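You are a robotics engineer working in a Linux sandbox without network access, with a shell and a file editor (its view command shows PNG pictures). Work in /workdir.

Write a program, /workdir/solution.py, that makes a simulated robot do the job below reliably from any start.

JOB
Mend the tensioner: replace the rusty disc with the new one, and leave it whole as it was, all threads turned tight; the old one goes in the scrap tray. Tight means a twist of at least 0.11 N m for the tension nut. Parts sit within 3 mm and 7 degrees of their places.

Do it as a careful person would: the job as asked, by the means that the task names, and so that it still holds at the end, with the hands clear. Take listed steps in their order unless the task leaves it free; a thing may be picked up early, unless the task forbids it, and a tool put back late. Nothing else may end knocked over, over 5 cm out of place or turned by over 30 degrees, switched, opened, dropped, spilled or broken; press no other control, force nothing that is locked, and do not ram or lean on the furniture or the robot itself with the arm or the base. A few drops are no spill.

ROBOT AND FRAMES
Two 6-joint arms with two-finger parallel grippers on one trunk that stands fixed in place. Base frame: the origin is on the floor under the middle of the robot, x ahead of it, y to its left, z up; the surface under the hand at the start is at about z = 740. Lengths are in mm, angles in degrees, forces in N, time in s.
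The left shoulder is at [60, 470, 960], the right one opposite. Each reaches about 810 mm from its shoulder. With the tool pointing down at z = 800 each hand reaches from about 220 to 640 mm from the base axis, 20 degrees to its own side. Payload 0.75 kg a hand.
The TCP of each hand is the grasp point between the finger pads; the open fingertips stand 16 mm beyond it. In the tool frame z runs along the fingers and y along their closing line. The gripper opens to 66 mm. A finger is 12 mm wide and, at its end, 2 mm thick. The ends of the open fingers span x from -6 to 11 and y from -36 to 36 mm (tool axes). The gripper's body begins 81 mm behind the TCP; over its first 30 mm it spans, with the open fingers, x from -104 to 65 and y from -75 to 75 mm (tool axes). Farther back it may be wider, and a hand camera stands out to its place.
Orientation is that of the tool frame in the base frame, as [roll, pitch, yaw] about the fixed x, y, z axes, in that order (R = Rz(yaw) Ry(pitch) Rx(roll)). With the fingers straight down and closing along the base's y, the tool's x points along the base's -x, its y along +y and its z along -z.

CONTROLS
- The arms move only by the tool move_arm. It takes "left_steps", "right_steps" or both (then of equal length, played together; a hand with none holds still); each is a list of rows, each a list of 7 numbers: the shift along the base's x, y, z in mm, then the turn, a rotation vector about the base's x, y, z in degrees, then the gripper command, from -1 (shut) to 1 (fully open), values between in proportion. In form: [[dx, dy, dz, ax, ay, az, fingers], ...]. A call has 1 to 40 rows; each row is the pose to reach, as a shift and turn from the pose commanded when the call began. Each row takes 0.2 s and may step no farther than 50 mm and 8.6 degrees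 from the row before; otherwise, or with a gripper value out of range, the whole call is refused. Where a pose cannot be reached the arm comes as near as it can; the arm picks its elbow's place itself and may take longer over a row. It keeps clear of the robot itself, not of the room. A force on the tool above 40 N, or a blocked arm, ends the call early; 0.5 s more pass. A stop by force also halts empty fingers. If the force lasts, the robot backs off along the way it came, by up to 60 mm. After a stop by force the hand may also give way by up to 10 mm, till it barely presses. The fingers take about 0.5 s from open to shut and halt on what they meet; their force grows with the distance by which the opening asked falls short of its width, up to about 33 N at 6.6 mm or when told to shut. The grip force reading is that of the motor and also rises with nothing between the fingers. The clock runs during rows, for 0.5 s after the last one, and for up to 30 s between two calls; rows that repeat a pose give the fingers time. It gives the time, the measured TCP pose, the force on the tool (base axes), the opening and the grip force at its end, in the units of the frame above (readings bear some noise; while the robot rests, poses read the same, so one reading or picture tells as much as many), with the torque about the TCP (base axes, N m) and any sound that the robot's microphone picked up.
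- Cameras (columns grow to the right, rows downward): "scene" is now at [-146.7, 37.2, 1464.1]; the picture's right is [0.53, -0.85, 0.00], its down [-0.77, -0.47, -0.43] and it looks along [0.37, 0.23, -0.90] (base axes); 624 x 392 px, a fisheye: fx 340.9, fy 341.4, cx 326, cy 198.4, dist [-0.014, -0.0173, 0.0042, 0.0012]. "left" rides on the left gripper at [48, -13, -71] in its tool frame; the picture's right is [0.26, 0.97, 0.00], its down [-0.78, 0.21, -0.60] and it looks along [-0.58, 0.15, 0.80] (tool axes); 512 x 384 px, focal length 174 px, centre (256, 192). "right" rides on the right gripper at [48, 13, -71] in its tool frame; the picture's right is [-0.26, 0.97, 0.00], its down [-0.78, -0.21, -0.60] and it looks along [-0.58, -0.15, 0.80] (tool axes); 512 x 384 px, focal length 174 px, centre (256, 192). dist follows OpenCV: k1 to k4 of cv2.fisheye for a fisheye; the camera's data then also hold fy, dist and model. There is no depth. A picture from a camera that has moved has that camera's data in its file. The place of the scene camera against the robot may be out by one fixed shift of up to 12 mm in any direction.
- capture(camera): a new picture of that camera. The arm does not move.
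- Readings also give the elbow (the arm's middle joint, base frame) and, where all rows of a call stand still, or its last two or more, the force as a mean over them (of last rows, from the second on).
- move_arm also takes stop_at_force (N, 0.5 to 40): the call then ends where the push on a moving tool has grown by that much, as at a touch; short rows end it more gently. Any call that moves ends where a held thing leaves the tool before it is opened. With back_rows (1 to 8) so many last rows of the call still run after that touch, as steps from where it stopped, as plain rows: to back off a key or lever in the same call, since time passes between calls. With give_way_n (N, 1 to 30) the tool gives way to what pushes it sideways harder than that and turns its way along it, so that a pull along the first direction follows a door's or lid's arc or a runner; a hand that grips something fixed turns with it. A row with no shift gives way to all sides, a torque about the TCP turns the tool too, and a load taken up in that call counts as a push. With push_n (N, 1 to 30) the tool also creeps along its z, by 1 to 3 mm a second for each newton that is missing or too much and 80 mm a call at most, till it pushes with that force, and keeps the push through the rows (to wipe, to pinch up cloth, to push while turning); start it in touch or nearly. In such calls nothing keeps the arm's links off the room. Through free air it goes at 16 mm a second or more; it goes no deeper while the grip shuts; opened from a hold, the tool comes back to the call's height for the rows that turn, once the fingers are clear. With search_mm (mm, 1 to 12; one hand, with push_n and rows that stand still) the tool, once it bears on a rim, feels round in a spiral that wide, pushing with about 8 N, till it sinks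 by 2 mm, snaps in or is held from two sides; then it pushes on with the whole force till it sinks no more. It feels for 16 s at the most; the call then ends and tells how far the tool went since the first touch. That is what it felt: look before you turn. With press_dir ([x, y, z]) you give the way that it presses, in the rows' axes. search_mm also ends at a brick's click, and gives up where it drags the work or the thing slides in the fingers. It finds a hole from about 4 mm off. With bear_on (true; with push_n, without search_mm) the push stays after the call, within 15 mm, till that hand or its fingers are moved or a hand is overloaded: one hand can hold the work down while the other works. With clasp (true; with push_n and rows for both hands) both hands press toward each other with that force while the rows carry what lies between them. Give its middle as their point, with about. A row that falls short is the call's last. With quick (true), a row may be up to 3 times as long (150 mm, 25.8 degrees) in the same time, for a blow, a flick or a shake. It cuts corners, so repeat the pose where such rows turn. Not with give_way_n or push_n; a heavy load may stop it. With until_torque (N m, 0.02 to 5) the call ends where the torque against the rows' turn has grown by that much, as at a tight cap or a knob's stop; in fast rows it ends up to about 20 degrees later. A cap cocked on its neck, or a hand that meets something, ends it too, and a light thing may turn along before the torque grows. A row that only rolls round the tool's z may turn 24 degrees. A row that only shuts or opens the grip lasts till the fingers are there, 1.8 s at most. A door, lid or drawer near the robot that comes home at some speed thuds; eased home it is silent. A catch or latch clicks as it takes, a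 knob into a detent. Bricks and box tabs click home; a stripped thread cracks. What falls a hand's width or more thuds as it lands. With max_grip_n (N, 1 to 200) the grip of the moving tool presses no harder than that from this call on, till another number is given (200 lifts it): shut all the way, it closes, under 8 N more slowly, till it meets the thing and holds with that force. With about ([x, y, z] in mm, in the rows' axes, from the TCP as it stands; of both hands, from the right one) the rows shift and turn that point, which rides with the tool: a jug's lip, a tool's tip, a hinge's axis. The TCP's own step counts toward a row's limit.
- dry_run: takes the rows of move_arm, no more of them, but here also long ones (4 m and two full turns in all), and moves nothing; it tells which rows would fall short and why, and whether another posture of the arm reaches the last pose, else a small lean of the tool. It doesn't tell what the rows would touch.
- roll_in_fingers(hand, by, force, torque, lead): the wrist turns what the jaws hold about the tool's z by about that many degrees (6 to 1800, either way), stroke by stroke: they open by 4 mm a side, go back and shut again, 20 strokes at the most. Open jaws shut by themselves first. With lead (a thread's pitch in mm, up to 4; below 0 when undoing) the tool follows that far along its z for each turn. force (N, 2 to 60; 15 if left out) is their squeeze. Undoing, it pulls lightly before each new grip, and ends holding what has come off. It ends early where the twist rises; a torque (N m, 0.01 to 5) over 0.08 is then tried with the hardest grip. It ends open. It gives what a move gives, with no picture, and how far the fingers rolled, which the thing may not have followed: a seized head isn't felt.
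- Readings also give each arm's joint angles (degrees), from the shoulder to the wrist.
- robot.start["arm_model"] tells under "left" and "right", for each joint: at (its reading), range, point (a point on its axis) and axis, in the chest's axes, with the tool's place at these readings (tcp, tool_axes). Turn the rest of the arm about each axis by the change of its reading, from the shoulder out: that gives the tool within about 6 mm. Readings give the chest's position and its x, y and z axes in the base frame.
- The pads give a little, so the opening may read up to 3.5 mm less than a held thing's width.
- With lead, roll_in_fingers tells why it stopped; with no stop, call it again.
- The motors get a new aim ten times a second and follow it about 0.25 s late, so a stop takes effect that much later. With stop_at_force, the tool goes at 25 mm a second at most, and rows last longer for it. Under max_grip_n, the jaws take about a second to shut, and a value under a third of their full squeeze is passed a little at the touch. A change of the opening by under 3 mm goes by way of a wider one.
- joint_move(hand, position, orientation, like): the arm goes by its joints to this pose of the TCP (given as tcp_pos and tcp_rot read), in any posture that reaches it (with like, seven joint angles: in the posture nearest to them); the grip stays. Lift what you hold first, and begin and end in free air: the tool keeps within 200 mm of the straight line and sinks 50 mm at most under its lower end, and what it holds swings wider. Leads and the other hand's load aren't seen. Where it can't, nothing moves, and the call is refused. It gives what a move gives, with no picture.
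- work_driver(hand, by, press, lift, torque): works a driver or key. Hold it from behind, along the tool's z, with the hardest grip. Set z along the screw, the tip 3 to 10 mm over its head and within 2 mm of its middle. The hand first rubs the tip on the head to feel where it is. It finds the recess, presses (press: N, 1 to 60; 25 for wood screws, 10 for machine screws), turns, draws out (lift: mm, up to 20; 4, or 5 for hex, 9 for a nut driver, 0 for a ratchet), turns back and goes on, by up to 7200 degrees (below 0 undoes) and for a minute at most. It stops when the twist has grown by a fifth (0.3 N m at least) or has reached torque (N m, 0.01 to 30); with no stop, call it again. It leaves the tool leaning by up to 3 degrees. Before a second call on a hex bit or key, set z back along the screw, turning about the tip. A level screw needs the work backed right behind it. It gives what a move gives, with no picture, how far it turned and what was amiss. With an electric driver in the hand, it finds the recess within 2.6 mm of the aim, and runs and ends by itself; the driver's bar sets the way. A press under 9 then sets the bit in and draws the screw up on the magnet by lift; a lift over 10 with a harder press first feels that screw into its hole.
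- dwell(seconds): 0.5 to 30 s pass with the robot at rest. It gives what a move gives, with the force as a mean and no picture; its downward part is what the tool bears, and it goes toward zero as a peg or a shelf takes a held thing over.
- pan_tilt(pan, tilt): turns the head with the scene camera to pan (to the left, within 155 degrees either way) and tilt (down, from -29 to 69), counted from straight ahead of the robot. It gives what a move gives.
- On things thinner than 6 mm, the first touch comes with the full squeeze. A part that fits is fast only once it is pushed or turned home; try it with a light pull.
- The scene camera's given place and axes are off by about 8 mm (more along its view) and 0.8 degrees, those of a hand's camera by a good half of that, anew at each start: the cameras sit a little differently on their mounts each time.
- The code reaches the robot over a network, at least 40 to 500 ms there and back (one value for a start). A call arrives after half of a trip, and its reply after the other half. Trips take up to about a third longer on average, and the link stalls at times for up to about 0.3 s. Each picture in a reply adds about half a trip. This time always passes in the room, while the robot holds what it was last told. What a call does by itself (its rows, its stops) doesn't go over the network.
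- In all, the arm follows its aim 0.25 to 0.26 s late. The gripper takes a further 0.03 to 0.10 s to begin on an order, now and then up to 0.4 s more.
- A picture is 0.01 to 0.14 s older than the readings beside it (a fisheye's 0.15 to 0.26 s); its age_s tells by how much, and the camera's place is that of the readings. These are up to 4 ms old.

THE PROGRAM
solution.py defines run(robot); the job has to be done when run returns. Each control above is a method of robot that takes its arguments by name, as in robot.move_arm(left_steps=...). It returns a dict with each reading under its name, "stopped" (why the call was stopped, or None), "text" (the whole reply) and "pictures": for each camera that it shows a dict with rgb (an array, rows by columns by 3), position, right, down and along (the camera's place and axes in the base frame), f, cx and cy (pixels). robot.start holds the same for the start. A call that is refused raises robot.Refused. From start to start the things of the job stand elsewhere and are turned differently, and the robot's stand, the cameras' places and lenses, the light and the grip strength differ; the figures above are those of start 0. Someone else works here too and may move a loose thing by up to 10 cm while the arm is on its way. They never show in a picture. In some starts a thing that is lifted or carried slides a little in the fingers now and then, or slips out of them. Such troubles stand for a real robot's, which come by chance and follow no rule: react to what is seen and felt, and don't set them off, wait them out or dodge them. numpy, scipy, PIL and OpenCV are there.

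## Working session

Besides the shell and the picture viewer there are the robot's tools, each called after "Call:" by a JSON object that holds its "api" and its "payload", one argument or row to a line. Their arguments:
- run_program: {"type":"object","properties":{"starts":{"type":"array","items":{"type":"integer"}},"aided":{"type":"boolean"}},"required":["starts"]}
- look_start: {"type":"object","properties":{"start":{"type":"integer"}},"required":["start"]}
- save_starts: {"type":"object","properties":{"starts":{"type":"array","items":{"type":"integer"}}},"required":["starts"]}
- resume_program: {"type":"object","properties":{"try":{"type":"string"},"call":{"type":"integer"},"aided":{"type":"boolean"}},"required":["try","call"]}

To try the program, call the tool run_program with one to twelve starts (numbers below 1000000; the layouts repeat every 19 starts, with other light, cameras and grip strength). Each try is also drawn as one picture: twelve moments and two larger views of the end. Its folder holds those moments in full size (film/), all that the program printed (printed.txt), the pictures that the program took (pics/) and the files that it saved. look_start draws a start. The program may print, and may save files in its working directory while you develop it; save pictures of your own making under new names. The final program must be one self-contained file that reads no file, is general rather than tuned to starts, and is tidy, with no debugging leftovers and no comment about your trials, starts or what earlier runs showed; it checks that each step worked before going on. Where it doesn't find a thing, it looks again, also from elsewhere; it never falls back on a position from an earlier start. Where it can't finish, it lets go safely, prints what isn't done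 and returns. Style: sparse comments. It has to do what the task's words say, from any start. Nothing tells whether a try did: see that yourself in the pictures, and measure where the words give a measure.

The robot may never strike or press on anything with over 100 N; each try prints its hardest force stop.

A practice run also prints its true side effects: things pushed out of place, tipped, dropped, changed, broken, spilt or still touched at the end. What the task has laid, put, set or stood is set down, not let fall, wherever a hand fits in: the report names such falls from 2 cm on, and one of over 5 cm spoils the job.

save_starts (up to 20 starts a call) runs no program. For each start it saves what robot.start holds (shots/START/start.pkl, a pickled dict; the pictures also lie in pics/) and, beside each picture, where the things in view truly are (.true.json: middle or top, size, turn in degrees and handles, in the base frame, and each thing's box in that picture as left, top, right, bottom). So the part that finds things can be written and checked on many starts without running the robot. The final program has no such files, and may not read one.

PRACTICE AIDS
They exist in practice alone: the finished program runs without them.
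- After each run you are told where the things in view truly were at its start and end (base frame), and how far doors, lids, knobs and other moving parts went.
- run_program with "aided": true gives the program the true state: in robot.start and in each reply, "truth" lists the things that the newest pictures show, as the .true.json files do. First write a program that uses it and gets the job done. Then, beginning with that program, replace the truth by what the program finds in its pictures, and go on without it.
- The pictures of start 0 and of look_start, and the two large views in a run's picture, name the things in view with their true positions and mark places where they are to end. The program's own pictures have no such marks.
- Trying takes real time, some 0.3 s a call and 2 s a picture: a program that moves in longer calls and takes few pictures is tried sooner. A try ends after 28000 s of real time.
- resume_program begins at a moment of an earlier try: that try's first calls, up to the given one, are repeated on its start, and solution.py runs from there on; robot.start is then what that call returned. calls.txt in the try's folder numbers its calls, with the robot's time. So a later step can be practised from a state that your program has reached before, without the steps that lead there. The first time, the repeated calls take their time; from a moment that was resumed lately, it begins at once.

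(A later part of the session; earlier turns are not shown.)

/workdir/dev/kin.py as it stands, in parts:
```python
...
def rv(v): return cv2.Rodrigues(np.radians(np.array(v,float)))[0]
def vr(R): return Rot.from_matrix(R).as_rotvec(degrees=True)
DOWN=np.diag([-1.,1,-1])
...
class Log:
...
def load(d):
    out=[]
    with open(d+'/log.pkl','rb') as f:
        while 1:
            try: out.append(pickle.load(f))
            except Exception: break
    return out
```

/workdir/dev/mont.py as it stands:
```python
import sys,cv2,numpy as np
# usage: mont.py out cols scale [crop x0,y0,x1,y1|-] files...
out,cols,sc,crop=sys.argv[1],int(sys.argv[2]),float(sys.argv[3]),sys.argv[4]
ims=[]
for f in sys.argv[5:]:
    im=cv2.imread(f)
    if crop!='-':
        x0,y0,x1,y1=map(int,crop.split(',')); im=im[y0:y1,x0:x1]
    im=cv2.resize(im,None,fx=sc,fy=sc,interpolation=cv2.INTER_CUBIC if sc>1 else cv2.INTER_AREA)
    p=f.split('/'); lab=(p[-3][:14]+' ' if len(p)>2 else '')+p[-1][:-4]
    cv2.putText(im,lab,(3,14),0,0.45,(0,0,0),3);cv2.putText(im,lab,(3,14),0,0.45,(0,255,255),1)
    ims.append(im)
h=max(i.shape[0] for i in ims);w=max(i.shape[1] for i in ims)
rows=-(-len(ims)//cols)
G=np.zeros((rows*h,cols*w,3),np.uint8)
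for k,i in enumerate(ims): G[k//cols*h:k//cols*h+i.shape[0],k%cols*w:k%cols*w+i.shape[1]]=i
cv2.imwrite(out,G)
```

```bash
cd /workdir; D=$(ls -d runs/* | tail -1); ls $D; grep -v '^right\|^chest\|^head' $D/printed.txt | head -52
```

```text
calls.txt
film
film.png
log.pkl
pics
printed.txt
solution.py
time: 3.1
left_tcp_pos: [395.8, 62.9, 893.9]
left_tcp_rot: [179.1, -0.8, 179.9]
left_force: [-14.1, 15.5, -0.6]
left_moment: [0.23, 0.19, 0.03]
left_finger_gap: 66.0
left_gripper_force: 0.2
left_joint angles: [50.4, 39.8, 0.0, 61.6, 0.1, 79.9, 50.3]
left_elbow: [212.4, 284.7, 1153.3]
[5.03294551e+01 3.96854721e+01 6.05065514e+01 3.03374505e-02
 7.98347854e+01 5.02739812e+01]
3.1 [0. 0. 0. 0. 0. 0.] [0.13 0.11 1.   0.04 0.1  0.02] [0.1 0.1 1.1 0.1 0.1 0. ] [0.51 2.   5.88 0.2  4.48 0.03] None
5.6 [0. 0. 0. 0. 0. 0.] [ 0.08  0.23  0.86  0.09 -0.1   0.06] [ 0.1  0.2  0.9  0.1 -0.1  0. ] [0.49 0.94 4.24 0.19 3.53 0.03] None
11.2 [0. 0. 0. 0. 0. 0.] [ 0.05  0.23  0.83  0.08 -0.22  0.03] [ 0.1  0.3  0.8  0.1 -0.1  0. ] [ 0.34  0.64  2.73  0.12  2.27 -0.01] None
12.0 [ 0.25  0.25 -0.25  0.25  0.25  0.25] [0.16 0.7  0.36 0.05 0.14 0.14] [0.2 0.6 0.5 0.1 0.1 0.1] [-0.29  2.19  5.81 -0.13  4.03 -0.05] None
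12.8 [ 0.5  0.5 -0.5  0.5  0.5  0.5] [0.26 0.89 0.3  0.65 0.23 0.23] [0.3 0.9 0.2 0.7 0.4 0.2] [-0.4   2.21  6.02 -0.25  4.16  0.  ] None
13.6 [ 0.75  0.75 -0.75  0.75  0.75  0.75] [ 0.6   1.26 -0.19  0.62  0.71  0.57] [ 0.6  1.3 -0.2  0.7  0.7  0.5] [-0.59  2.33  6.07 -0.34  4.17 -0.04] None
14.3 [ 1.  1. -1.  1.  1.  1.] [ 0.93  1.27 -0.22  0.63  0.73  0.91] [ 1.   1.3 -0.3  0.7  0.8  0.8] [-0.18 -0.16  1.86 -0.14  1.89 -0.06] None
15.1 [ 1.25  1.25 -1.25  1.25  1.25  1.25] [ 1.03  1.35 -0.25  1.29  0.69  0.88] [ 1.1  1.4 -0.3  1.3  0.8  0.9] [-0.42  0.91  3.83 -0.31  2.88 -0.01] None
15.9 [ 1.5  1.5 -1.5  1.5  1.5  1.5] [ 1.31  1.69 -0.46  1.58  1.16  1.11] [ 1.4  1.7 -0.6  1.6  1.3  1.1] [ 0.31  2.42  6.26 -0.07  4.33 -0.04] None
16.8 [ 1.75  1.75 -1.75  1.75  1.75  1.75] [ 1.7   1.84 -0.61  1.62  1.28  1.49] [ 1.7  1.9 -0.7  1.6  1.3  1.4] [-0.    2.18  6.17 -0.2   4.45 -0.09] None
17.5 [ 2.  2. -2.  2.  2.  2.] [ 1.88  2.42 -1.38  1.79  2.07  2.04] [ 1.9  2.4 -1.3  1.9  2.   2. ] [ 0.08  2.52  6.2  -0.18  4.25 -0.06] None
18.3 [ 1.75  1.75 -1.75  1.75  1.75  1.75] [ 1.87  2.43 -1.38  1.84  1.84  2.12] [ 1.9  2.4 -1.4  1.9  1.9  2. ] [ 0.35 -0.2   1.38  0.11  1.59  0.  ] None
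19.1 [ 1.5  1.5 -1.5  1.5  1.5  1.5] [ 1.52  2.44 -1.39  1.82  1.86  1.78] [ 1.5  2.4 -1.4  1.9  1.9  1.7] [ 0.42  0.14  2.44  0.16  2.19 -0.  ] None
19.9 [ 1.25  1.25 -1.25  1.25  1.25  1.25] [ 1.32  2.45 -1.04  1.53  1.19  1.02] [ 1.3  2.5 -1.1  1.6  1.3  1. ] [ 0.05 -1.39 -2.26  0.18 -1.22  0.05] None
20.7 [ 1.  1. -1.  1.  1.  1.] [ 1.11  2.47 -0.87  1.31  0.96  0.94] [ 1.1  2.5 -0.9  1.3  1.   0.9] [-0.18 -1.86 -4.12  0.09 -2.65  0.05] None
21.4 [ 0.75  0.75 -0.75  0.75  0.75  0.75] [ 0.88  2.48 -0.87  1.07  0.9   0.75] [ 0.9  2.5 -0.8  1.1  0.9  0.7] [-0.09 -1.83 -4.28  0.15 -2.78  0.06] None
22.2 [ 0.5  0.5 -0.5  0.5  0.5  0.5] [ 0.6   2.41 -0.72  0.84  0.79  0.52] [ 0.6  2.4 -0.8  0.9  0.9  0.5] [ 0.52  0.36 -1.67  0.28 -1.81  0.02] None
23.0 [ 0.25  0.25 -0.25  0.25  0.25  0.25] [ 0.47  2.41 -0.59  0.26  0.71  0.49] [ 0.5  2.4 -0.6  0.3  0.8  0.5] [ 0.33 -0.9  -3.01  0.26 -2.22  0.03] None
23.9 [0. 0. 0. 0. 0. 0.] [ 0.18  2.44 -0.24  0.11  0.34  0.33] [ 0.2  2.4 -0.2  0.1  0.3  0.3] [ 0.36 -1.93 -5.51  0.26 -3.87  0.05] None
24.6 [-0.25 -0.25  0.25 -0.25 -0.25 -0.25] [-0.14  2.42 -0.2   0.1   0.33  0.01] [-0.1  2.4 -0.2  0.1  0.3  0. ] [ 0.17  0.27 -2.88  0.17 -2.75  0.02] None
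25.4 [-0.5 -0.5  0.5 -0.5 -0.5 -0.5] [-0.3   2.39  0.28 -0.48 -0.08 -0.03] [-0.3  2.4  0.3 -0.4 -0.1  0. ] [ 0.02 -0.78 -5.42  0.13 -4.38  0.06] None
26.2 [-0.75 -0.75  0.75 -0.75 -0.75 -0.75] [-0.58  2.26  0.35 -0.61 -0.22 -0.78] [-0.6  2.2  0.4 -0.6 -0.3 -0.8] [ 0.63 -0.59 -5.85  0.32 -4.82  0.05] None
27.0 [-1. -1.  1. -1. -1. -1.] [-0.82  1.79  0.92 -0.73 -0.82 -0.98] [-0.8  1.8  0.9 -0.7 -0.8 -0.9] [ 0.51 -0.94 -6.23  0.26 -4.97  0.02] None
27.8 [-1.25 -1.25  1.25 -1.25 -1.25 -1.25] [-1.2   1.49  1.34 -0.9  -1.2  -1.21] [-1.2  1.5  1.4 -0.8 -1.2 -1.3] [ 0.57 -0.9  -6.2   0.3  -4.93  0.03] None
28.7 [-1.5 -1.5  1.5 -1.5 -1.5 -1.5] [-1.4   1.35  1.54 -1.27 -1.32 -1.33] [-1.4  1.4  1.4 -1.2 -1.2 -1.3] [ 0.2  -0.37 -4.77  0.13 -3.97  0.06] None
29.4 [-1.75 -1.75  1.75 -1.75 -1.75 -1.75] [-1.67  1.24  1.54 -1.28 -1.35 -1.5 ] [-1.6  1.2  1.5 -1.3 -1.3 -1.5] [ 0.31 -1.16 -6.16  0.13 -4.75  0.02] None
30.3 [-2. -2.  2. -2. -2. -2.] [-1.84  0.9   1.9  -2.04 -1.77 -1.89] [-1.8  0.9  1.9 -2.  -1.7 -1.9] [ 0.72 -1.29 -6.09  0.16 -4.61 -0.  ] None
31.1 [-1.75 -1.75  1.75 -1.75 -1.75 -1.75] [-1.84  0.66  2.33 -1.98 -2.02 -1.89] [-1.8  0.7  2.2 -1.9 -1.9 -1.9] [-0.11  0.67 -2.61 -0.22 -2.65 -0.11] None
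31.9 [-1.5 -1.5  1.5 -1.5 -1.5 -1.5] [-1.7   0.69  2.2  -1.52 -1.67 -1.86] [-1.7  0.7  2.2 -1.5 -1.6 -1.9] [-0.51  3.09  1.59 -0.25 -0.33 -0.03] None
32.7 [-1.25 -1.25  1.25 -1.25 -1.25 -1.25] [-1.39  0.65  2.2  -1.52 -1.62 -1.56] [-1.4  0.7  2.2 -1.5 -1.6 -1.6] [-0.3   1.55 -0.52 -0.25 -1.22 -0.08] None
33.5 [-1. -1.  1. -1. -1. -1.] [-1.12  0.67  2.14 -1.14 -1.52 -0.98] [-1.1  0.7  2.1 -1.1 -1.5 -1. ] [-0.41  2.54  2.07 -0.24  0.5  -0.07] None
34.2 [-0.75 -0.75  0.75 -0.75 -0.75 -0.75] [-0.84  0.64  1.82 -1.06 -1.24 -0.72] [-0.8  0.6  1.8 -1.  -1.2 -0.8] [-0.34  3.23  4.14 -0.18  1.91 -0.05] None
35.0 [-0.5 -0.5  0.5 -0.5 -0.5 -0.5] [-0.64  0.67  1.08 -0.71 -0.63 -0.71] [-0.6  0.6  1.1 -0.6 -0.7 -0.7] [-0.45  3.07  4.82 -0.24  2.61 -0.02] None
35.8 [-0.25 -0.25  0.25 -0.25 -0.25 -0.25] [-0.35  0.59  0.49 -0.41  0.02 -0.38] [-0.3  0.6  0.4 -0.4  0.1 -0.4] [-0.43  2.14  5.63 -0.27  3.86 -0.02] None
36.6 [0. 0. 0. 0. 0. 0.] [-0.15  0.61  0.43 -0.13 -0.11 -0.33] [-0.1  0.6  0.4 -0.1 -0.  -0.4] [-0.1   1.22  3.32 -0.15  2.19 -0.05] None
39.1 [0. 0. 0. 0. 0. 0.] [-0.16  0.69  0.3  -0.06  0.01 -0.35] [-0.1  0.7  0.3 -0.  -0.  -0.3] [-0.18  0.29  2.6  -0.12  2.04 -0.06] None
49.7 [0. 0. 0. 0. 0. 0.] [-0.07  0.76  0.31 -0.05 -0.07 -0.27] [-0.1  0.8  0.2 -0.   0.1 -0.3] [-0.28 -0.15  1.24 -0.16  1.1  -0.02] None
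70.3 [0. 0. 0. 0. 0. 0.] [-0.06  0.95  0.25 -0.03  0.08 -0.36] [-0.   1.   0.2 -0.   0.1 -0.3] [ 0.14 -0.33  0.54 -0.02  0.64 -0.02] None
time: 72.2
left_tcp_pos: [327.9, 200.7, 886.4]
left_tcp_rot: [178.4, -1.6, 179.9]
```

```bash
cd /workdir; P=runs/003_start4/pics; python3 dev/mont.py pics/a.png 2 4 160,0,380,200 $P/022_left.png $P/028_left.png;  python3 dev/mont.py pics/b.png 2 4 0,0,290,190 $P/035_left.png
```

```text
(no output)
```

View /workdir/pics/a.png

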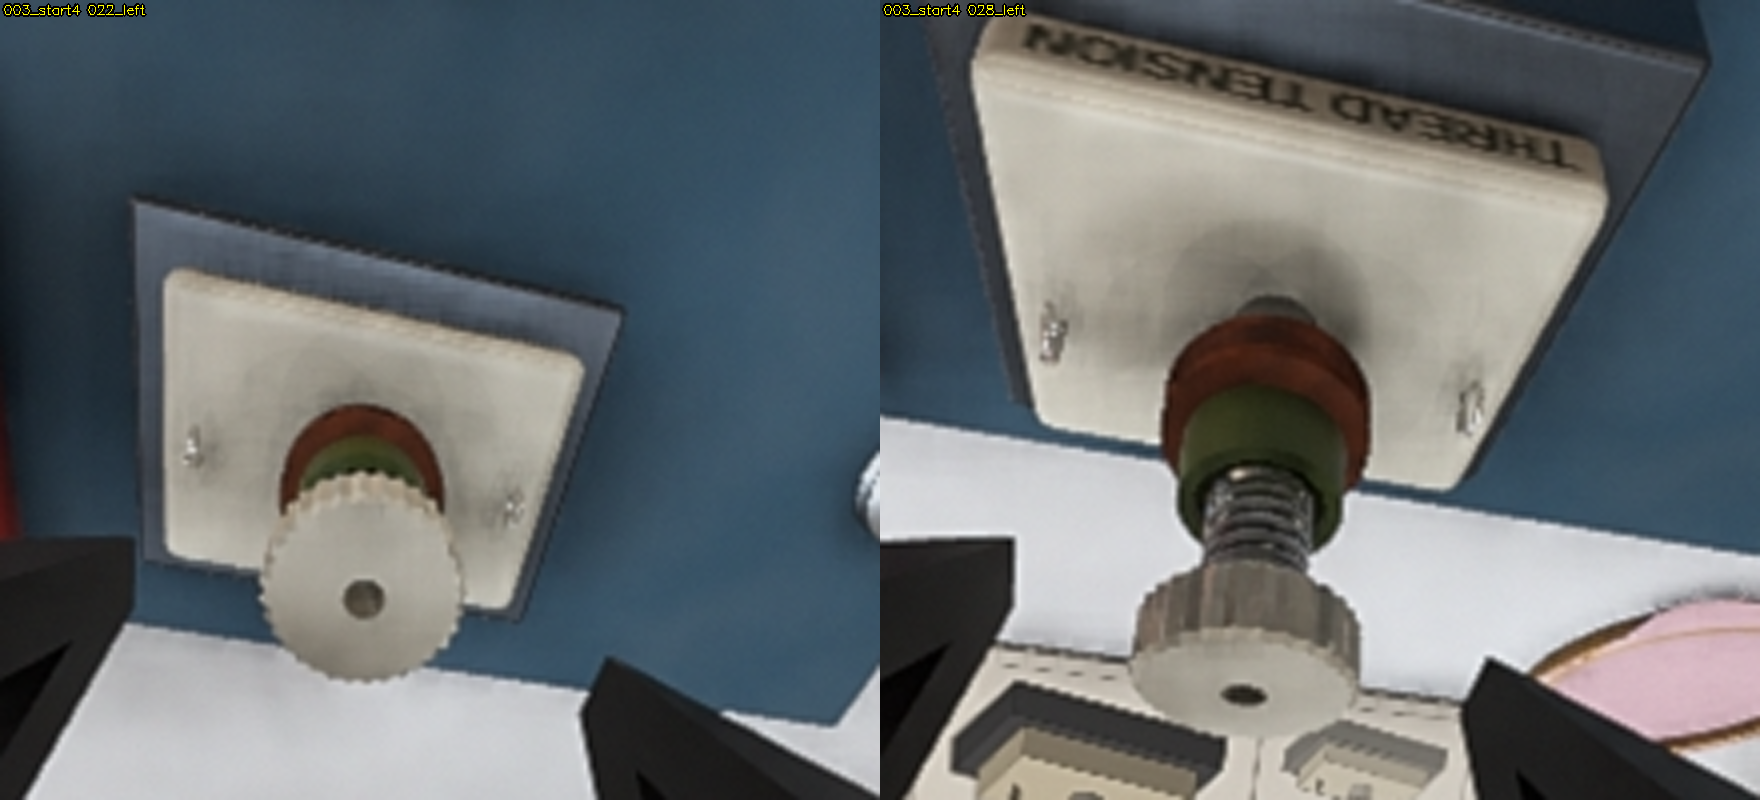

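```bash
cd /workdir; cat dev/kin.py - > solution.py <<'E'
def run(robot):
    robot=Log(robot)
    T={t['name']:t for t in robot.start['truth']}
    c=np.array(T['tension nut']['centre'])
    h='left' if c[1]>0 else 'right'; oth='right' if h=='left' else 'left'; sg=1 if h=='left' else -1
    robot.joint_move(hand=oth,position=[330,-400*sg,1050],orientation=[180,0,180])
    robot.joint_move(hand=h,position=[330,400*sg,1050],orientation=[180,0,180])
    robot.pan_tilt(pan=0,tilt=55); robot.capture(camera='scene')
    def go(p,R):
        try:
            o=robot.joint_move(hand=h,position=[float(x) for x in p],orientation=[float(x) for x in Rot.from_matrix(R).as_euler('xyz',degrees=True)])
            print(p,o[h+'_tcp_pos'],o['stopped'])
            robot.dwell(seconds=0.5)
            robot.capture(camera=h)
        except robot.Refused as e: print('refused',p,e)
    go(c+[-60,60*sg,110],DOWN)
    go(c+[-60,60*sg,60],DOWN)
    for yaw in (-90,-60,-30,0,30,60,90):
        go(c+[0,0,45],rv([0,0,yaw])@DOWN)
    go(c+[-10,0,45],rv([0,-25,0])@DOWN)
    go(c+[-30,0,30],rv([0,-45,0])@DOWN)
    go(c+[0,10*sg,50],rv([0,0,-60*sg])@rv([0,-25,0])@DOWN)
    go(c+[-20,30*sg,40],rv([0,0,-60*sg])@rv([0,-45,0])@DOWN)
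    go(c+[-60,100*sg,60],DOWN)
    go(c+[-80,80*sg,-40],DOWN)
    go(c+[-60,100*sg,60],DOWN)
    go(c+[-90,330*sg,-20],DOWN)
    for g in (0.6,0.2,-0.2,-0.6,-1,1):
        robot.move_arm(**{h+'_steps':[[0,0,0,0,0,0,g]]*2}); robot.capture(camera=h)
E
```

```text
(no output)
```

Call:
{"api": "run_program", "payload": {
  "starts": [4,0,16,13],
  "aided": true
}}

```text
start 4: the program ran to its end; ended at 57 s after 67 calls; force stops 0; side effects: none; picture: runs/005_start4/film.png
truly, at the start (base frame, mm): disc middle [424.0, 198.0, 753.0], turned -46.0 degrees; tension nut middle [440.0, 40.0, 843.0], turned -90.0 degrees; scrap top [440.0, -95.0, 752.0], turned -90.0 degrees; tensioner block middle [440.0, 40.0, 795.0], turned -90.0 degrees; scrap tray middle [440.0, -95.0, 759.0], turned -90.0 degrees; service board middle [410.0, 40.0, 744.0], turned -90.0 degrees; embroidery hoop middle [604.0, 239.0, 744.0], turned -20.0 degrees
truly, at the end (base frame, mm): disc middle [424.0, 198.0, 753.0], turned -46.0 degrees; tension nut middle [440.0, 40.0, 843.0], turned -82.0 degrees; scrap top [440.0, -95.0, 752.0], turned -90.0 degrees; lint roller middle [560.0, 460.0, 766.0], turned -85.0 degrees; embroidery hoop middle [604.0, 239.0, 744.0], turned -20.0 degrees; sponge middle [650.0, 410.0, 756.0]; service board middle [410.0, 40.0, 744.0], turned -90.0 degrees; tensioner block middle [440.0, 40.0, 795.0], turned -90.0 degrees; scrap tray middle [440.0, -95.0, 759.0], turned -90.0 degrees; folded fabric middle [770.0, 490.0, 748.0], turned -87.0 degrees; embroidery hoop middle [773.0, 252.0, 744.0], turned 40.0 degrees
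[380. 100. 953.] [377.4, 104.5, 946.9] None
[380. 100. 903.] [379.8, 100.9, 901.2] None
[440.  40. 888.] [436.8, 41.1, 879.8] None
[440.  40. 888.] [438.2, 41.4, 879.2] None
[440.  40. 888.] [437.9, 41.8, 873.4] None
[440.  40. 888.] [437.7, 41.7, 873.4] None
[440.  40. 888.] [437.7, 41.4, 876.8] None
[440.  40. 888.] [437.3, 41.9, 875.0] None
[440.  40. 888.] [437.7, 42.1, 873.6] None
[430.  40. 888.] [428.3, 44.5, 860.6] None
[410.  40. 873.] [408.6, 44.9, 847.9] None
[440.  50. 893.] [432.9, 55.4, 861.7] None
[420.  70. 883.] [417.5, 73.3, 860.1] None
[380. 140. 903.] [378.3, 143.1, 897.6] None
[360. 120. 803.] [360.0, 121.2, 802.0] None
[380. 140. 903.] [375.1, 143.4, 880.4] None
[350. 370. 823.] [346.5, 369.9, 814.4] None

start 0: the program ran to its end; ended at 63 s after 67 calls; force stops 0; side effects: none; picture: runs/005_start0/film.png
truly, at the start (base frame, mm): disc middle [288.0, 174.0, 753.0], turned 158.0 degrees; spring cup middle [340.0, -10.0, 814.0], turned -90.0 degrees; tension nut middle [340.0, -10.0, 843.0], turned -90.0 degrees; rusty disc middle [340.0, -10.0, 803.0], turned -90.0 degrees; scrap top [340.0, -145.0, 752.0], turned -90.0 degrees; scrap tray middle [340.0, -145.0, 759.0], turned -90.0 degrees; tensioner block middle [340.0, -10.0, 795.0], turned -90.0 degrees; service board middle [310.0, -10.0, 744.0], turned -90.0 degrees; tensioner leaflet middle [630.0, -85.0, 873.0], turned -90.0 degrees; embroidery hoop middle [504.0, 189.0, 744.0], turned -20.0 degrees
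truly, at the end (base frame, mm): disc middle [288.0, 174.0, 753.0], turned 158.0 degrees; spring cup middle [340.0, -10.0, 814.0], turned -90.0 degrees; tension nut middle [340.0, -10.0, 843.0], turned -90.0 degrees; rusty disc middle [340.0, -10.0, 803.0], turned -90.0 degrees; scrap top [340.0, -145.0, 752.0], turned -90.0 degrees; scrap tray middle [340.0, -145.0, 759.0], turned -90.0 degrees; lint roller middle [460.0, 410.0, 766.0], turned -85.0 degrees; service board middle [310.0, -10.0, 744.0], turned -90.0 degrees; tensioner block middle [340.0, -10.0, 795.0], turned -90.0 degrees; sponge middle [550.0, 360.0, 756.0]; wool pressing mat middle [590.0, -520.0, 746.0], turned -90.0 degrees; linen square middle [593.0, -523.0, 753.0], its own corners [[459.0, -390.0, 753.0], [467.0, -647.0, 759.0], [710.0, -648.0, 753.0], [704.0, -392.0, 759.0]], 100% lying open; embroidery hoop middle [504.0, 189.0, 744.0], turned -20.0 degrees
[280. -70. 953.] [278.6, -74.7, 947.9] None
[280. -70. 903.] [279.9, -70.7, 901.8] None
[340. -10. 888.] [336.4, -11.1, 880.9] None
[340. -10. 888.] [338.4, -11.8, 881.0] None
[340. -10. 888.] [338.5, -12.0, 880.2] None
[340. -10. 888.] [338.5, -12.1, 879.5] None
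[340. -10. 888.] [338.4, -12.3, 879.0] None
[340. -10. 888.] [338.4, -12.4, 878.7] None
[340. -10. 888.] [338.4, -12.4, 878.5] None
[330. -10. 888.] [329.4, -15.5, 863.0] None
[310. -10. 873.] [310.0, -14.6, 854.8] None
[340. -20. 893.] [336.4, -23.4, 869.8] None
[320. -40. 883.] [318.6, -42.8, 863.4] None
[ 280. -110.  903.] [278.6, -113.4, 893.7] None
[260. -90. 803.] [260.7, -92.2, 802.2] None
[ 280. -110.  903.] [276.0, -114.1, 882.6] None
[ 250. -340.  823.] [247.4, -340.4, 817.8] None

start 16: the program ran to its end; ended at 59 s after 67 calls; force stops 0; side effects: none; picture: runs/005_start16/film.png
truly, at the start (base frame, mm): disc middle [426.0, 169.0, 753.0], turned -64.0 degrees; spring cup middle [390.0, 40.0, 814.0], turned -90.0 degrees; tension spring middle [390.0, 40.0, 826.0], turned -90.0 degrees; tension nut middle [390.0, 40.0, 843.0], turned -90.0 degrees; rusty disc middle [390.0, 40.0, 803.0], turned -90.0 degrees; scrap top [390.0, -95.0, 752.0], turned -90.0 degrees; scrap tray middle [390.0, -95.0, 759.0], turned -90.0 degrees; tensioner block middle [390.0, 40.0, 795.0], turned -90.0 degrees; service board middle [360.0, 40.0, 744.0], turned -90.0 degrees; tensioner leaflet middle [680.0, -35.0, 873.0], turned -90.0 degrees
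truly, at the end (base frame, mm): disc middle [426.0, 169.0, 753.0], turned -64.0 degrees; tension nut middle [390.0, 40.0, 843.0], turned -90.0 degrees; scrap top [390.0, -95.0, 752.0], turned -90.0 degrees; lint roller middle [510.0, 460.0, 766.0], turned -85.0 degrees; embroidery hoop middle [554.0, 239.0, 744.0], turned -20.0 degrees; sponge middle [600.0, 410.0, 756.0]; service board middle [360.0, 40.0, 744.0], turned -90.0 degrees; tensioner block middle [390.0, 40.0, 795.0], turned -90.0 degrees; scrap tray middle [390.0, -95.0, 759.0], turned -90.0 degrees; linen square middle [643.0, -473.0, 753.0], its own corners [[509.0, -340.0, 753.0], [517.0, -597.0, 759.0], [760.0, -598.0, 753.0], [754.0, -342.0, 759.0]], 100% lying open; wool pressing mat middle [640.0, -470.0, 746.0], turned -90.0 degrees; folded fabric middle [720.0, 490.0, 748.0], turned -87.0 degrees; embroidery hoop middle [723.0, 253.0, 744.0], turned 40.0 degrees
[330. 100. 953.] [328.4, 105.1, 947.5] None
[330. 100. 903.] [330.6, 101.7, 901.7] None
[390.  40. 888.] [386.8, 41.2, 880.5] None
[390.  40. 888.] [387.4, 41.3, 880.7] None
[390.  40. 888.] [387.7, 41.4, 880.4] None
[390.  40. 888.] [387.7, 41.7, 879.9] None
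[390.  40. 888.] [387.6, 41.8, 879.5] None
[390.  40. 888.] [388.2, 41.8, 879.2] None
[390.  40. 888.] [388.3, 41.7, 878.7] None
[380.  40. 888.] [378.5, 44.9, 863.5] None
[360.  40. 873.] [359.4, 45.7, 850.1] None
[390.  50. 893.] [384.4, 55.3, 866.2] None
[370.  70. 883.] [365.9, 71.1, 864.3] None
[330. 140. 903.] [327.6, 143.1, 891.9] None
[310. 120. 803.] [310.2, 121.0, 802.4] None
[330. 140. 903.] [325.2, 142.9, 882.8] None
[300. 370. 823.] [296.8, 370.2, 816.9] None

start 13: the program ran to its end; ended at 81 s after 67 calls; force stops 0; side effects: none; picture: runs/005_start13/film.png
truly, at the start (base frame, mm): disc middle [361.0, -54.0, 753.0], turned -164.0 degrees; spring cup middle [440.0, -60.0, 814.0], turned -90.0 degrees; tension nut middle [440.0, -60.0, 843.0], turned -90.0 degrees; rusty disc middle [440.0, -60.0, 803.0], turned -90.0 degrees; scrap top [463.0, 100.0, 752.0], turned 127.0 degrees; scrap tray middle [463.0, 100.0, 759.0], turned 127.0 degrees; tensioner block middle [440.0, -60.0, 795.0], turned -90.0 degrees; service board middle [410.0, -60.0, 744.0], turned -90.0 degrees; embroidery hoop middle [604.0, 139.0, 744.0], turned -20.0 degrees; lint roller middle [560.0, 360.0, 766.0], turned -85.0 degrees; sponge middle [650.0, 310.0, 756.0]
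truly, at the end (base frame, mm): disc middle [361.0, -54.0, 753.0], turned -164.0 degrees; tension nut middle [440.0, -60.0, 843.0], turned -90.0 degrees; rusty disc middle [440.0, -60.0, 803.0], turned -90.0 degrees; scrap top [463.0, 100.0, 752.0], turned 127.0 degrees; service board middle [410.0, -60.0, 744.0], turned -90.0 degrees; tensioner block middle [440.0, -60.0, 795.0], turned -90.0 degrees; lint roller middle [560.0, 360.0, 766.0], turned -85.0 degrees; wool pressing mat middle [690.0, -570.0, 746.0], turned -90.0 degrees; linen square middle [693.0, -573.0, 753.0], its own corners [[559.0, -440.0, 753.0], [567.0, -697.0, 759.0], [810.0, -698.0, 753.0], [804.0, -442.0, 759.0]], 100% lying open; scrap tray middle [463.0, 100.0, 759.0], turned 127.0 degrees; sponge middle [650.0, 310.0, 756.0]
[ 380. -120.  953.] [378.1, -124.2, 947.2] None
[ 380. -120.  903.] [380.2, -121.1, 901.8] None
[440. -60. 888.] [437.2, -61.3, 880.2] None
[440. -60. 888.] [437.6, -61.3, 878.3] None
[440. -60. 888.] [437.5, -62.2, 877.0] None
[440. -60. 888.] [438.6, -61.8, 879.0] None
[440. -60. 888.] [437.9, -61.7, 878.1] None
[440. -60. 888.] [437.7, -62.2, 876.9] None
[440. -60. 888.] [438.0, -61.9, 878.7] None
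[430. -60. 888.] [427.8, -65.0, 861.6] None
[410. -60. 873.] [408.6, -65.5, 849.4] None
[440. -70. 893.] [432.9, -75.5, 863.2] None
[420. -90. 883.] [415.7, -90.4, 862.2] None
[ 380. -160.  903.] [377.1, -163.1, 894.6] None
[ 360. -140.  803.] [359.9, -141.7, 802.0] None
[ 380. -160.  903.] [374.7, -162.9, 881.1] None
[ 350. -390.  823.] [346.6, -389.1, 814.8] None
```

```bash
cd /workdir; P=runs/005_start4/pics; python3 dev/mont.py pics/a.png 5 0.7 - $(ls $P/*_left.png | tail -n +2 | head -20)
```

```text
(no output)
```

View /workdir/pics/a.png

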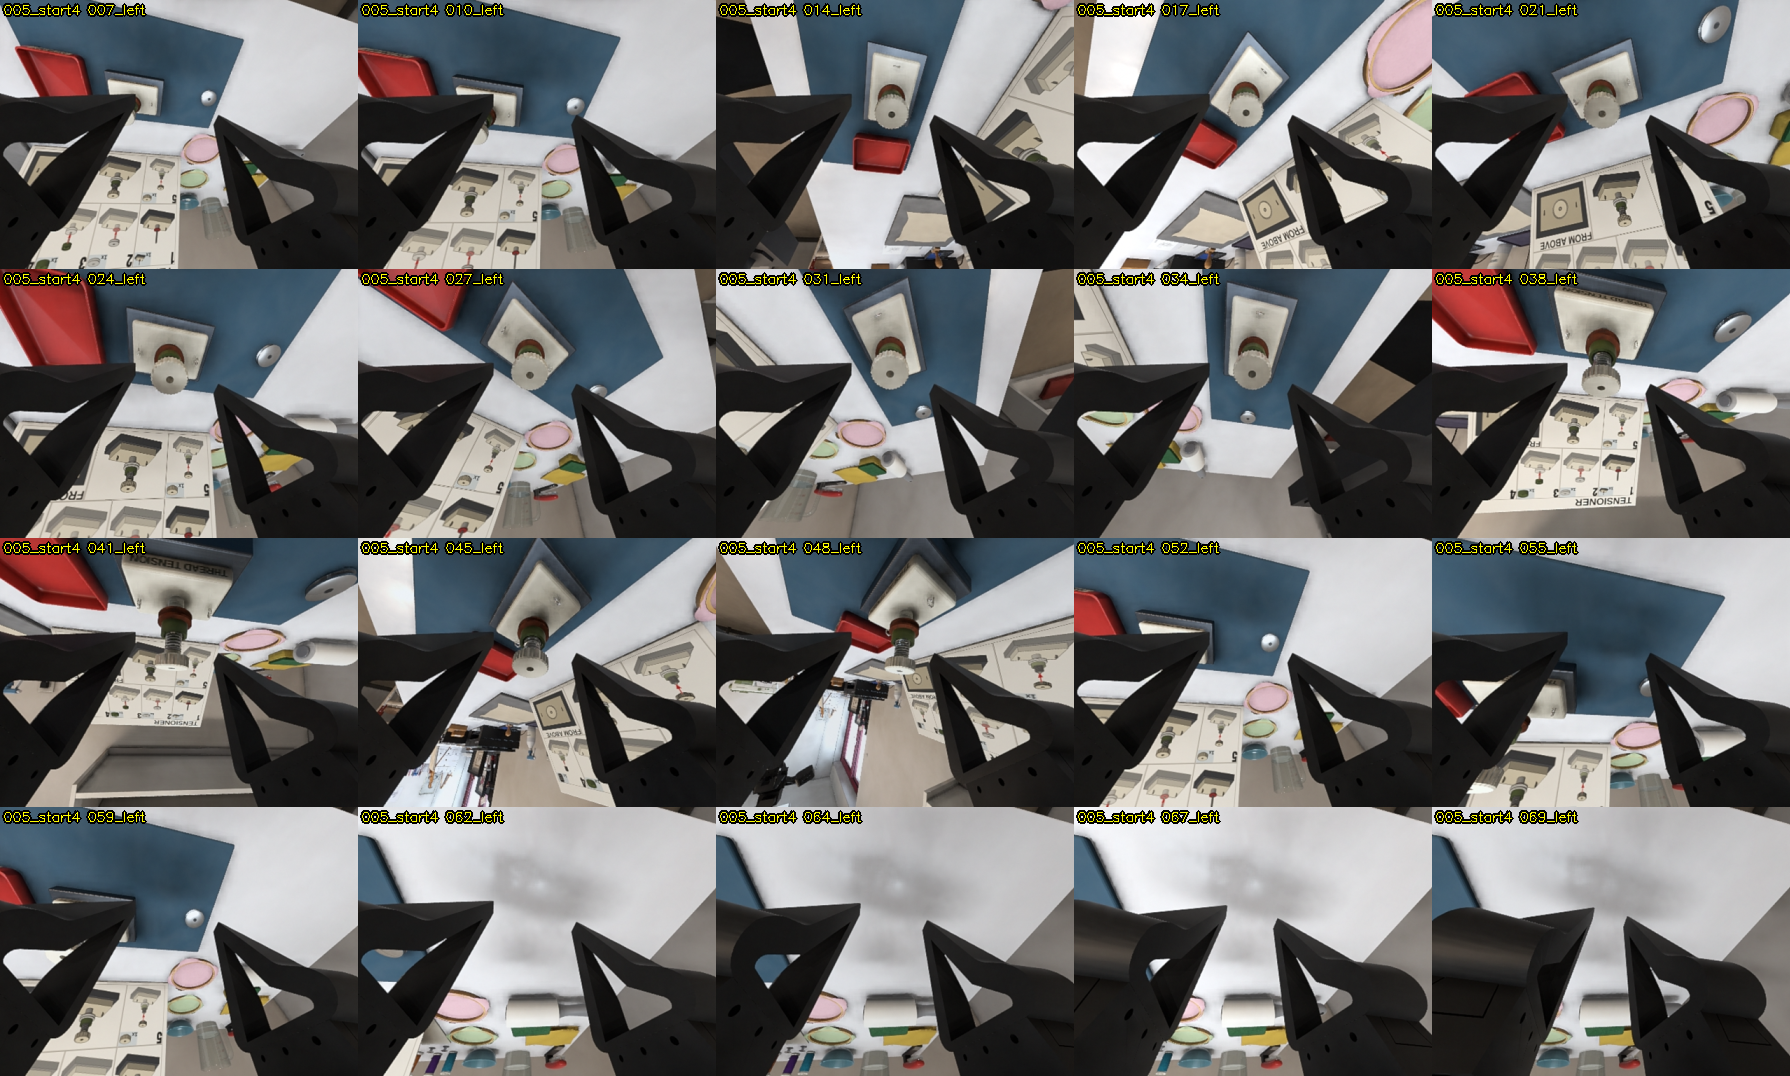

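```bash
cd /workdir; df -h . | tail -1; cat > dev/vis0.py <<'E'
import sys; sys.path.insert(0,'/workdir/dev')
from kin import *
from scipy.ndimage import map_coordinates
from scipy.optimize import least_squares
np.set_printoptions(suppress=True,linewidth=200,precision=2)
class View:
    def __init__(s,pic):
        s.rgb=pic['rgb'].astype(np.float32); s.f=pic['f']; s.c=np.array([pic['cx'],pic['cy']])-0.5
        s.C=np.array(pic['position'],float)
        u,_,v=np.linalg.svd(np.array([pic['right'],pic['down'],pic['along']]).T); s.R=u@v
    def proj(s,P,C=None,R=None):
        X=(P-(s.C if C is None else C))@(s.R if R is None else R)
        return X[...,:2]/np.maximum(X[...,2:],1e-3)*s.f+s.c
    def at(s,uv):
        uv=uv.astype(np.float32)
        return cv2.remap(s.rgb,uv[...,0],uv[...,1],cv2.INTER_LINEAR,borderMode=cv2.BORDER_REPLICATE)
def unit(v): return v/np.linalg.norm(v,axis=-1,keepdims=True)
def box_outline(C,lo,hi,r,n,margin):
    P=[];T=[];N=[]
    for ax in (0,1):
        o=1-ax
        for sg,e in ((-1,lo[ax]+r),(1,hi[ax]-r)):
            p=np.zeros((n[o],3)); p[:,ax]=e; p[:,o]=np.linspace(lo[o]+margin,hi[o]-margin,n[o])
            p[:,2]=lo[2]+r if sg*(C[ax]-e)>r else hi[2]-r
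            t=np.zeros(3);t[o]=1
            m=unit(np.cross(p-C,t)); m*=np.sign(m[:,ax:ax+1])*sg
            P.append(p+r*m);T.append(np.tile(t,(n[o],1)));N.append(m)
    return np.vstack(P),np.vstack(T),np.vstack(N)
def normals(v,P,T,N,C,R):
    uv=v.proj(P,C,R); t=unit(v.proj(P+T*.1,C,R)-uv); n=t[:,::-1]*[1,-1]
    n*=np.sign(((v.proj(P+N*.1,C,R)-uv)*n).sum(1))[:,None]
    return uv,n
def blue(c): return (c[...,2]-c[...,0])/(c[...,2]+c[...,0]+10)
def search(v,uv,n,rng,kind):
    s=np.arange(-rng-3,rng+3.01,0.5)
    pts=uv[:,None]+s[None,:,None]*n[:,None]
    c=v.at(pts); L=c[...,0]
    k=5
    cin,cout=c[:,:-2*k],c[:,2*k:]
    g=(L[:,k+1:len(s)-k+1]-L[:,k-1:-k-1])
    if kind=='board': ok=(blue(cin)>0.15)&(cout[...,0]>cin[...,0]+50)&(cout[...,1]>90)&(cin[...,2]>35)
    else: g=-g; ok=(blue(cout)>0.03)&(cin[...,0]>cout[...,0]+25)&(cin[...,1]>60)&(cout[...,2]>30)&(blue(cin)<blue(cout)-0.08)
    p=pts[:,k:-k]; ok&=(p[...,0]>3)&(p[...,0]<508)&(p[...,1]>3)&(p[...,1]<380)
    sc=np.where(ok,g,0); sc[:,:2]=0; sc[:,-2:]=0
    i=sc.argmax(1); a=np.arange(len(i)); good=sc[a,i]>10; i=np.clip(i,2,sc.shape[1]-3)
    w=np.stack([g[a,i+j] for j in range(-2,3)],1); w=np.maximum(w-0.4*w[:,2:3],0)
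    off=s[k:-k][i]+0.5*(w@np.arange(-2,3))/(w.sum(1)+1e-6)
    return uv+off[:,None]*n,good
G0=dict(a=29.,b=43.,z0=762.,z1=778.,r=2.)
def model(C,G):
    return {'board':box_outline(C,(-130,-190,740),(70,190,748),0.5,(30,56),6),
            'plate':box_outline(C,(-G['a'],-G['b'],G['z0']),(G['a'],G['b'],G['z1']),G['r'],(16,24),6)}
def fit(v,C,R,G):
    C0,R0=C.copy(),R.copy()
    for rng in (30,20,12,6,4,3):
        M=model(C,G); Ps=[];Es=[];Ns=[];obs={}
        for k,(P,T,N) in M.items():
            uv,n=normals(v,P,T,N,C,R); e,good=search(v,uv,n,rng,k); good&=((P-C)@R[:,2])>20
            Ps.append(P[good]);Es.append(e[good]);Ns.append(n[good]);obs[k]=(good,e,n)
        P,E,N=map(np.vstack,(Ps,Es,Ns))
        def res(x):
            Rn=rv(x[3:])@R0
            return np.r_[((v.proj(P,C0+x[:3],Rn)-E)*N).sum(1),x[:3]/10*rng/6,x[3:]/4*rng/6]
        x=least_squares(res,np.r_[C-C0,vr(R@R0.T)],loss='cauchy',f_scale=rng/6).x
        C,R=C0+x[:3],rv(x[3:])@R0
    r=res(x)[:-6]
    return C,R,obs,r
def draw(v,C,R,G,obs,sc=2):
    im=cv2.resize(v.rgb[...,::-1].astype(np.uint8),None,fx=sc,fy=sc,interpolation=cv2.INTER_CUBIC)
    for k,(P,T,N) in model(C,G).items():
        for p in v.proj(P,C,R):
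            if np.abs(p).max()<2000: cv2.circle(im,tuple(((p+.5)*sc).astype(int)),1,(0,255,255),-1)
        for p in obs[k][1][obs[k][0]]: cv2.circle(im,tuple(((p+.5)*sc).astype(int)),1,(0,0,255),-1)
    a=np.linspace(0,6.28,40)
    for r,z in((16,851),(3,851),(17,798)):
        for p in v.proj(np.c_[r*np.cos(a),r*np.sin(a),0*a+z],C,R):
            if np.abs(p).max()<2000: cv2.circle(im,tuple(((p+.5)*sc).astype(int)),1,(0,255,0),-1)
    return im
if __name__=='__main__':
    import glob
    data=[]
    for d in sorted(glob.glob('/workdir/runs/005_*')):
        L=load(d); c=[t for t in L[0][2]['truth'] if t['name']=='tension nut'][0]['centre']; c=np.array([c[0],c[1],0])
        k=0
        for i,(n,a,o) in enumerate(L):
            if n=='capture' and a['camera']!='scene':
                k+=1
                if k>14: break
                v=View(o['pictures'][a['camera']]); v.C-=c
                C,R,obs,r=fit(v,v.C,v.R,G0)
                data.append((v,C,R,obs,d,k,L[i-1][2],a['camera'],c))
                if d.endswith('t4'): cv2.imwrite(f'/workdir/pics/f{k:02d}.png',draw(v,C,R,G0,obs))
    keys=list(G0)
    G=G0
    for it in range(3):
        def res(x,data=data):
            G=dict(zip(keys,x[:5])); out=[]
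            for j,(v,C,R,obs,*_) in enumerate(data):
                y=x[5+6*j:11+6*j]; Cn=C+y[:3];Rn=rv(y[3:])@R
                for k,(P,T,N) in model(Cn,G).items():
                    g,e,n=obs[k]; out.append(((v.proj(P[g],Cn,Rn)-e[g])*n[g]).sum(1))
            return np.concatenate(out)
        from scipy.sparse import lil_matrix
        cnt=[sum(o[0].sum() for o in d[3].values()) for d in data]
        S=lil_matrix((sum(cnt),5+6*len(data)));S[:,:5]=1;b=0
        for j,cn in enumerate(cnt): S[b:b+cn,5+6*j:11+6*j]=1;b+=cn
        s=least_squares(res,np.r_[list(G.values()),np.zeros(6*len(data))],loss='cauchy',f_scale=0.3,jac_sparsity=S,max_nfev=25,x_scale='jac')
        G=dict(zip(keys,s.x[:5])); print(G,np.median(np.abs(s.fun)))
        data=[(d[0],*fit(d[0],d[0].C,d[0].R,G)[:3],*d[4:]) for d in data]
    for v,C,R,obs,d,k,o,h,c in data:
        r=fit(v,v.C,v.R,G)[3]
        p=np.array(o[h+'_tcp_pos'])-c; pt=C+R@v.R.T@(p-v.C)
        print(d[-3:],k,'dC',C-v.C,'dR',vr(R@v.R.T),'dTCP',pt-p,[int(x[0].sum()) for x in obs.values()],round(np.median(np.abs(r)),2))
        if d.endswith('t4'): cv2.imwrite(f'/workdir/pics/f{k:02d}.png',draw(v,C,R,G,obs))
E
time python3 dev/vis0.py; python3 dev/mont.py pics/a.png 2 0.9 0,0,1024,560 pics/f03.png pics/f06.png pics/f10.png pics/f12.png
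```

```text
/dev/vda        252G  1.5G   80G   2% /
{'a': np.float64(29.08397960368926), 'b': np.float64(43.083950560874996), 'z0': np.float64(762.3484300857306), 'z1': np.float64(778.5857789022486), 'r': np.float64(1.9985953454433145)} 0.1534607415428203
{'a': np.float64(29.18016783997911), 'b': np.float64(43.18534814888493), 'z0': np.float64(762.721320891063), 'z1': np.float64(779.2296062395309), 'r': np.float64(2.0241555737612082)} 0.15605923617747564
{'a': np.float64(29.285495899612936), 'b': np.float64(43.247156267893104), 'z0': np.float64(763.0326296655127), 'z1': np.float64(780.3820664706976), 'r': np.float64(2.0686463278743124)} 0.15940008026096492
rt0 1 dC [-6.99 -2.53 -5.27] dR [-2.51 -3.2   0.08] dTCP [-3.07 -5.52 -1.92] [84, 65] 0.35
rt0 2 dC [-0.55  3.99 -1.07] dR [-3.37 -1.81  0.44] dTCP [1.77 0.25 1.3 ] [70, 37] 0.16
rt0 3 dC [-1.53  4.3  -0.21] dR [-2.7  -2.52 -0.12] dTCP [1.41 1.07 1.6 ] [75, 61] 0.17
rt0 4 dC [ 1.57  3.78 -2.59] dR [-2.94 -1.45 -0.12] dTCP [3.21 0.23 0.31] [78, 62] 0.15
rt0 5 dC [-1.38  2.04 -2.58] dR [-2.86 -1.82 -0.22] dTCP [ 0.66 -1.53  0.36] [74, 58] 0.21
rt0 6 dC [-3.93 -1.16 -1.45] dR [-2.68 -2.34 -0.12] dTCP [-1.13 -4.5   1.22] [57, 47] 0.12
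rt0 7 dC [-12.82  -5.4  -12.12] dR [-1.14 -5.97  0.8 ] dTCP [-5.79 -6.08 -7.19] [28, 64] 0.3
rt0 8 dC [0.75 1.97 1.61] dR [-3.24 -1.9  -0.13] dTCP [ 3.22 -2.17  0.92] [83, 56] 0.13
rt0 9 dC [2.79 1.8  2.77] dR [-3.32 -1.83 -0.17] dTCP [ 5.24 -2.46  0.54] [89, 63] 0.14
rt0 10 dC [ -6.66  -0.24 -11.4 ] dR [-1.41 -5.37  0.75] dTCP [-2.58 -0.3  -4.16] [42, 59] 0.19
rt0 11 dC [13.62 -2.6  -1.4 ] dR [ 0.52 -0.87  2.62] dTCP [14.38  1.35 -0.24] [30, 42] 0.24
rt0 12 dC [-5.49 -0.92 -2.14] dR [-2.53 -2.5   0.77] dTCP [-4.15 -2.4  -2.59] [66, 62] 0.14
rt0 13 dC [-6.19 -1.91 -5.92] dR [-1.69 -0.89  1.72] dTCP [-7.88 -0.99 -7.1 ] [75, 48] 0.24
rt0 14 dC [16.26  0.8   2.96] dR [-2.58  1.91 -1.61] dTCP [13.43 -3.68  2.17] [35, 35] 0.48
t13 1 dC [ 2.36 -0.42 -0.15] dR [-1.4   0.39  0.99] dTCP [ 2.14 -1.34 -0.09] [109, 62] 0.21
t13 2 dC [-0.46  2.67 -3.47] dR [-2.42 -0.23  1.14] dTCP [ 0.14  0.66 -2.62] [85, 52] 0.21
t13 3 dC [ 2.24 -3.91 -1.81] dR [-0.66  0.78  0.92] dTCP [ 2.12 -4.92 -1.04] [95, 62] 0.23
t13 4 dC [ 2.64 -4.1  -1.4 ] dR [-0.75  0.76  0.91] dTCP [ 2.52 -4.83 -0.89] [94, 61] 0.16
t13 5 dC [ 1.65 -4.53 -0.77] dR [-0.75  0.46  0.9 ] dTCP [ 1.68 -4.92 -0.55] [85, 62] 0.21
t13 6 dC [ 2.94  3.19 -8.93] dR [-3.14  0.6   0.69] dTCP [ 2.4  -0.12 -8.48] [48, 64] 0.15
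t13 7 dC [ 0.29  1.02 -0.  ] dR [-1.58 -0.04  0.92] dTCP [ 0.18 -0.19 -0.24] [76, 55] 0.2
t13 8 dC [ 3.19 -0.09  0.26] dR [-1.11  0.36  0.93] dTCP [ 2.22 -0.95 -0.58] [72, 60] 0.09
t13 9 dC [ 4.01  1.49 -0.02] dR [-1.48  0.51  0.83] dTCP [ 2.71 -0.22 -1.28] [67, 62] 0.16
t13 10 dC [ -2.16  -0.51 -10.7 ] dR [-2.21 -2.9  -0.19] dTCP [-0.03 -2.42 -6.32] [56, 62] 0.2
t13 11 dC [20.11  2.72 -1.58] dR [-2.83  1.58 -1.71] dTCP [19.1  -0.68 -3.04] [42, 44] 0.22
t13 12 dC [-2.04 -0.9  -1.43] dR [-0.99 -1.26  1.09] dTCP [-2.01 -0.85 -1.34] [60, 63] 0.16
t13 13 dC [-1.79 -0.15 -2.11] dR [-0.21 -1.28  1.35] dTCP [-2.91  0.99 -1.2 ] [54, 54] 0.2
t13 14 dC [40.5   7.97 17.32] dR [-1.32  9.01  1.14] dTCP [29.09  7.08 11.16] [74, 34] 0.17
t16 1 dC [-7.62 -5.    7.46] dR [-2.6   0.79 -0.41] dTCP [-8.52 -8.58  6.27] [112, 60] 0.15
t16 2 dC [-6.44 -5.66  7.47] dR [-2.46  0.88 -0.18] dTCP [-7.5  -8.85  6.24] [100, 32] 0.14
t16 3 dC [-0.85 -0.94  3.02] dR [-2.71  0.22 -0.43] dTCP [-1.49 -4.34  5.3 ] [60, 60] 0.18
t16 4 dC [-6.11 -0.31  3.74] dR [-2.9  -0.38 -0.51] dTCP [-5.97 -4.16  5.84] [66, 53] 0.08
t16 5 dC [-10.66  -3.2    4.84] dR [-2.48 -0.6  -0.41] dTCP [-10.03  -6.59   5.96] [79, 47] 0.15
t16 6 dC [-8.88  1.    4.83] dR [-3.08  0.49 -0.55] dTCP [-9.39 -3.27  3.84] [59, 61] 0.12
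t16 7 dC [-9.46 -0.1   8.06] dR [-3.58  0.26 -0.42] dTCP [-9.53 -4.82  5.79] [80, 56] 0.19
t16 8 dC [-4.6  -2.69  9.13] dR [-3.79  1.22 -0.51] dTCP [-5.7  -7.51  5.79] [98, 61] 0.17
t16 9 dC [-2.83 -4.01  8.37] dR [-4.02  1.09 -0.45] dTCP [-3.82 -8.91  5.35] [101, 65] 0.2
t16 10 dC [-14.75  -5.16  -7.01] dR [-1.23 -1.63  0.34] dTCP [-13.59  -5.66  -5.26] [52, 56] 0.18
t16 11 dC [ 2.71 -7.57 -2.23] dR [0.41 3.71 2.02] dTCP [ 0.9  -4.5  -7.47] [34, 25] 0.14
t16 12 dC [-8.36  0.89  3.29] dR [-2.46 -2.25  0.6 ] dTCP [-5.99 -0.58  7.51] [59, 57] 0.14
t16 13 dC [-3.06  0.75 -3.28] dR [-0.56 -3.7   1.87] dTCP [0.18 2.33 0.84] [52, 24] 0.28
t16 14 dC [-13.35  -2.03   1.77] dR [-2.62 -1.11 -0.03] dTCP [-11.98  -5.29   2.11] [88, 44] 0.2
rt4 1 dC [1.3  4.54 1.37] dR [ 3.33 -1.74 -4.44] dTCP [4.47 4.8  3.64] [102, 58] 0.16
rt4 2 dC [-0.57  1.35 -1.22] dR [ 4.35 -2.1  -4.93] dTCP [3.1  2.34 1.6 ] [80, 40] 0.19
rt4 3 dC [  5.04 -20.55   5.3 ] dR [ 5.37 -1.67 -3.32] dTCP [  4.61 -14.38   1.51] [65, 61] 0.3
rt4 4 dC [ 7.84 -1.95  4.55] dR [ 3.22 -1.12 -3.98] dTCP [ 6.94 -0.21  3.33] [66, 60] 0.08
rt4 5 dC [ 3.14 -0.96  2.73] dR [ 3.68 -1.75 -4.02] dTCP [4.52 0.29 3.46] [63, 48] 0.17
rt4 6 dC [ 1.03 -2.05 -7.74] dR [ 5.47 -1.74 -4.24] dTCP [ 4.27  1.02 -4.82] [42, 60] 0.14
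rt4 7 dC [-1.21  7.43  0.56] dR [ 2.9  -1.48 -3.85] dTCP [3.02 8.49 3.34] [73, 51] 0.21
rt4 8 dC [-1.44  5.26  0.43] dR [ 3.05 -0.86 -4.14] dTCP [3.21 7.85 3.32] [87, 56] 0.14
rt4 9 dC [-3.27  3.23  0.45] dR [ 2.88 -0.91 -4.07] dTCP [1.48 7.45 2.87] [84, 64] 0.18
rt4 10 dC [-4.05  2.34 -7.52] dR [ 5.13 -4.86 -3.55] dTCP [0.32 1.43 0.05] [48, 67] 0.22
rt4 11 dC [-2.55  1.23 -6.35] dR [ 5.27 -5.23 -3.1 ] dTCP [-0.72 -2.16  2.49] [32, 37] 0.13
rt4 12 dC [1.37 1.31 2.6 ] dR [ 3.53 -3.07 -5.06] dTCP [-0.95  0.39  1.55] [51, 61] 0.12
rt4 13 dC [23.49 25.56  9.71] dR [ 2.81  3.69 -5.83] dTCP [15.13 21.74  3.26] [57, 21] 0.1
rt4 14 dC [44.97 -3.78 20.08] dR [ 3.03  8.01 -5.26] dTCP [35.91 -3.81 14.81] [71, 40] 0.12
real	0m30.746s
user	0m30.358s
sys	0m0.349s
```

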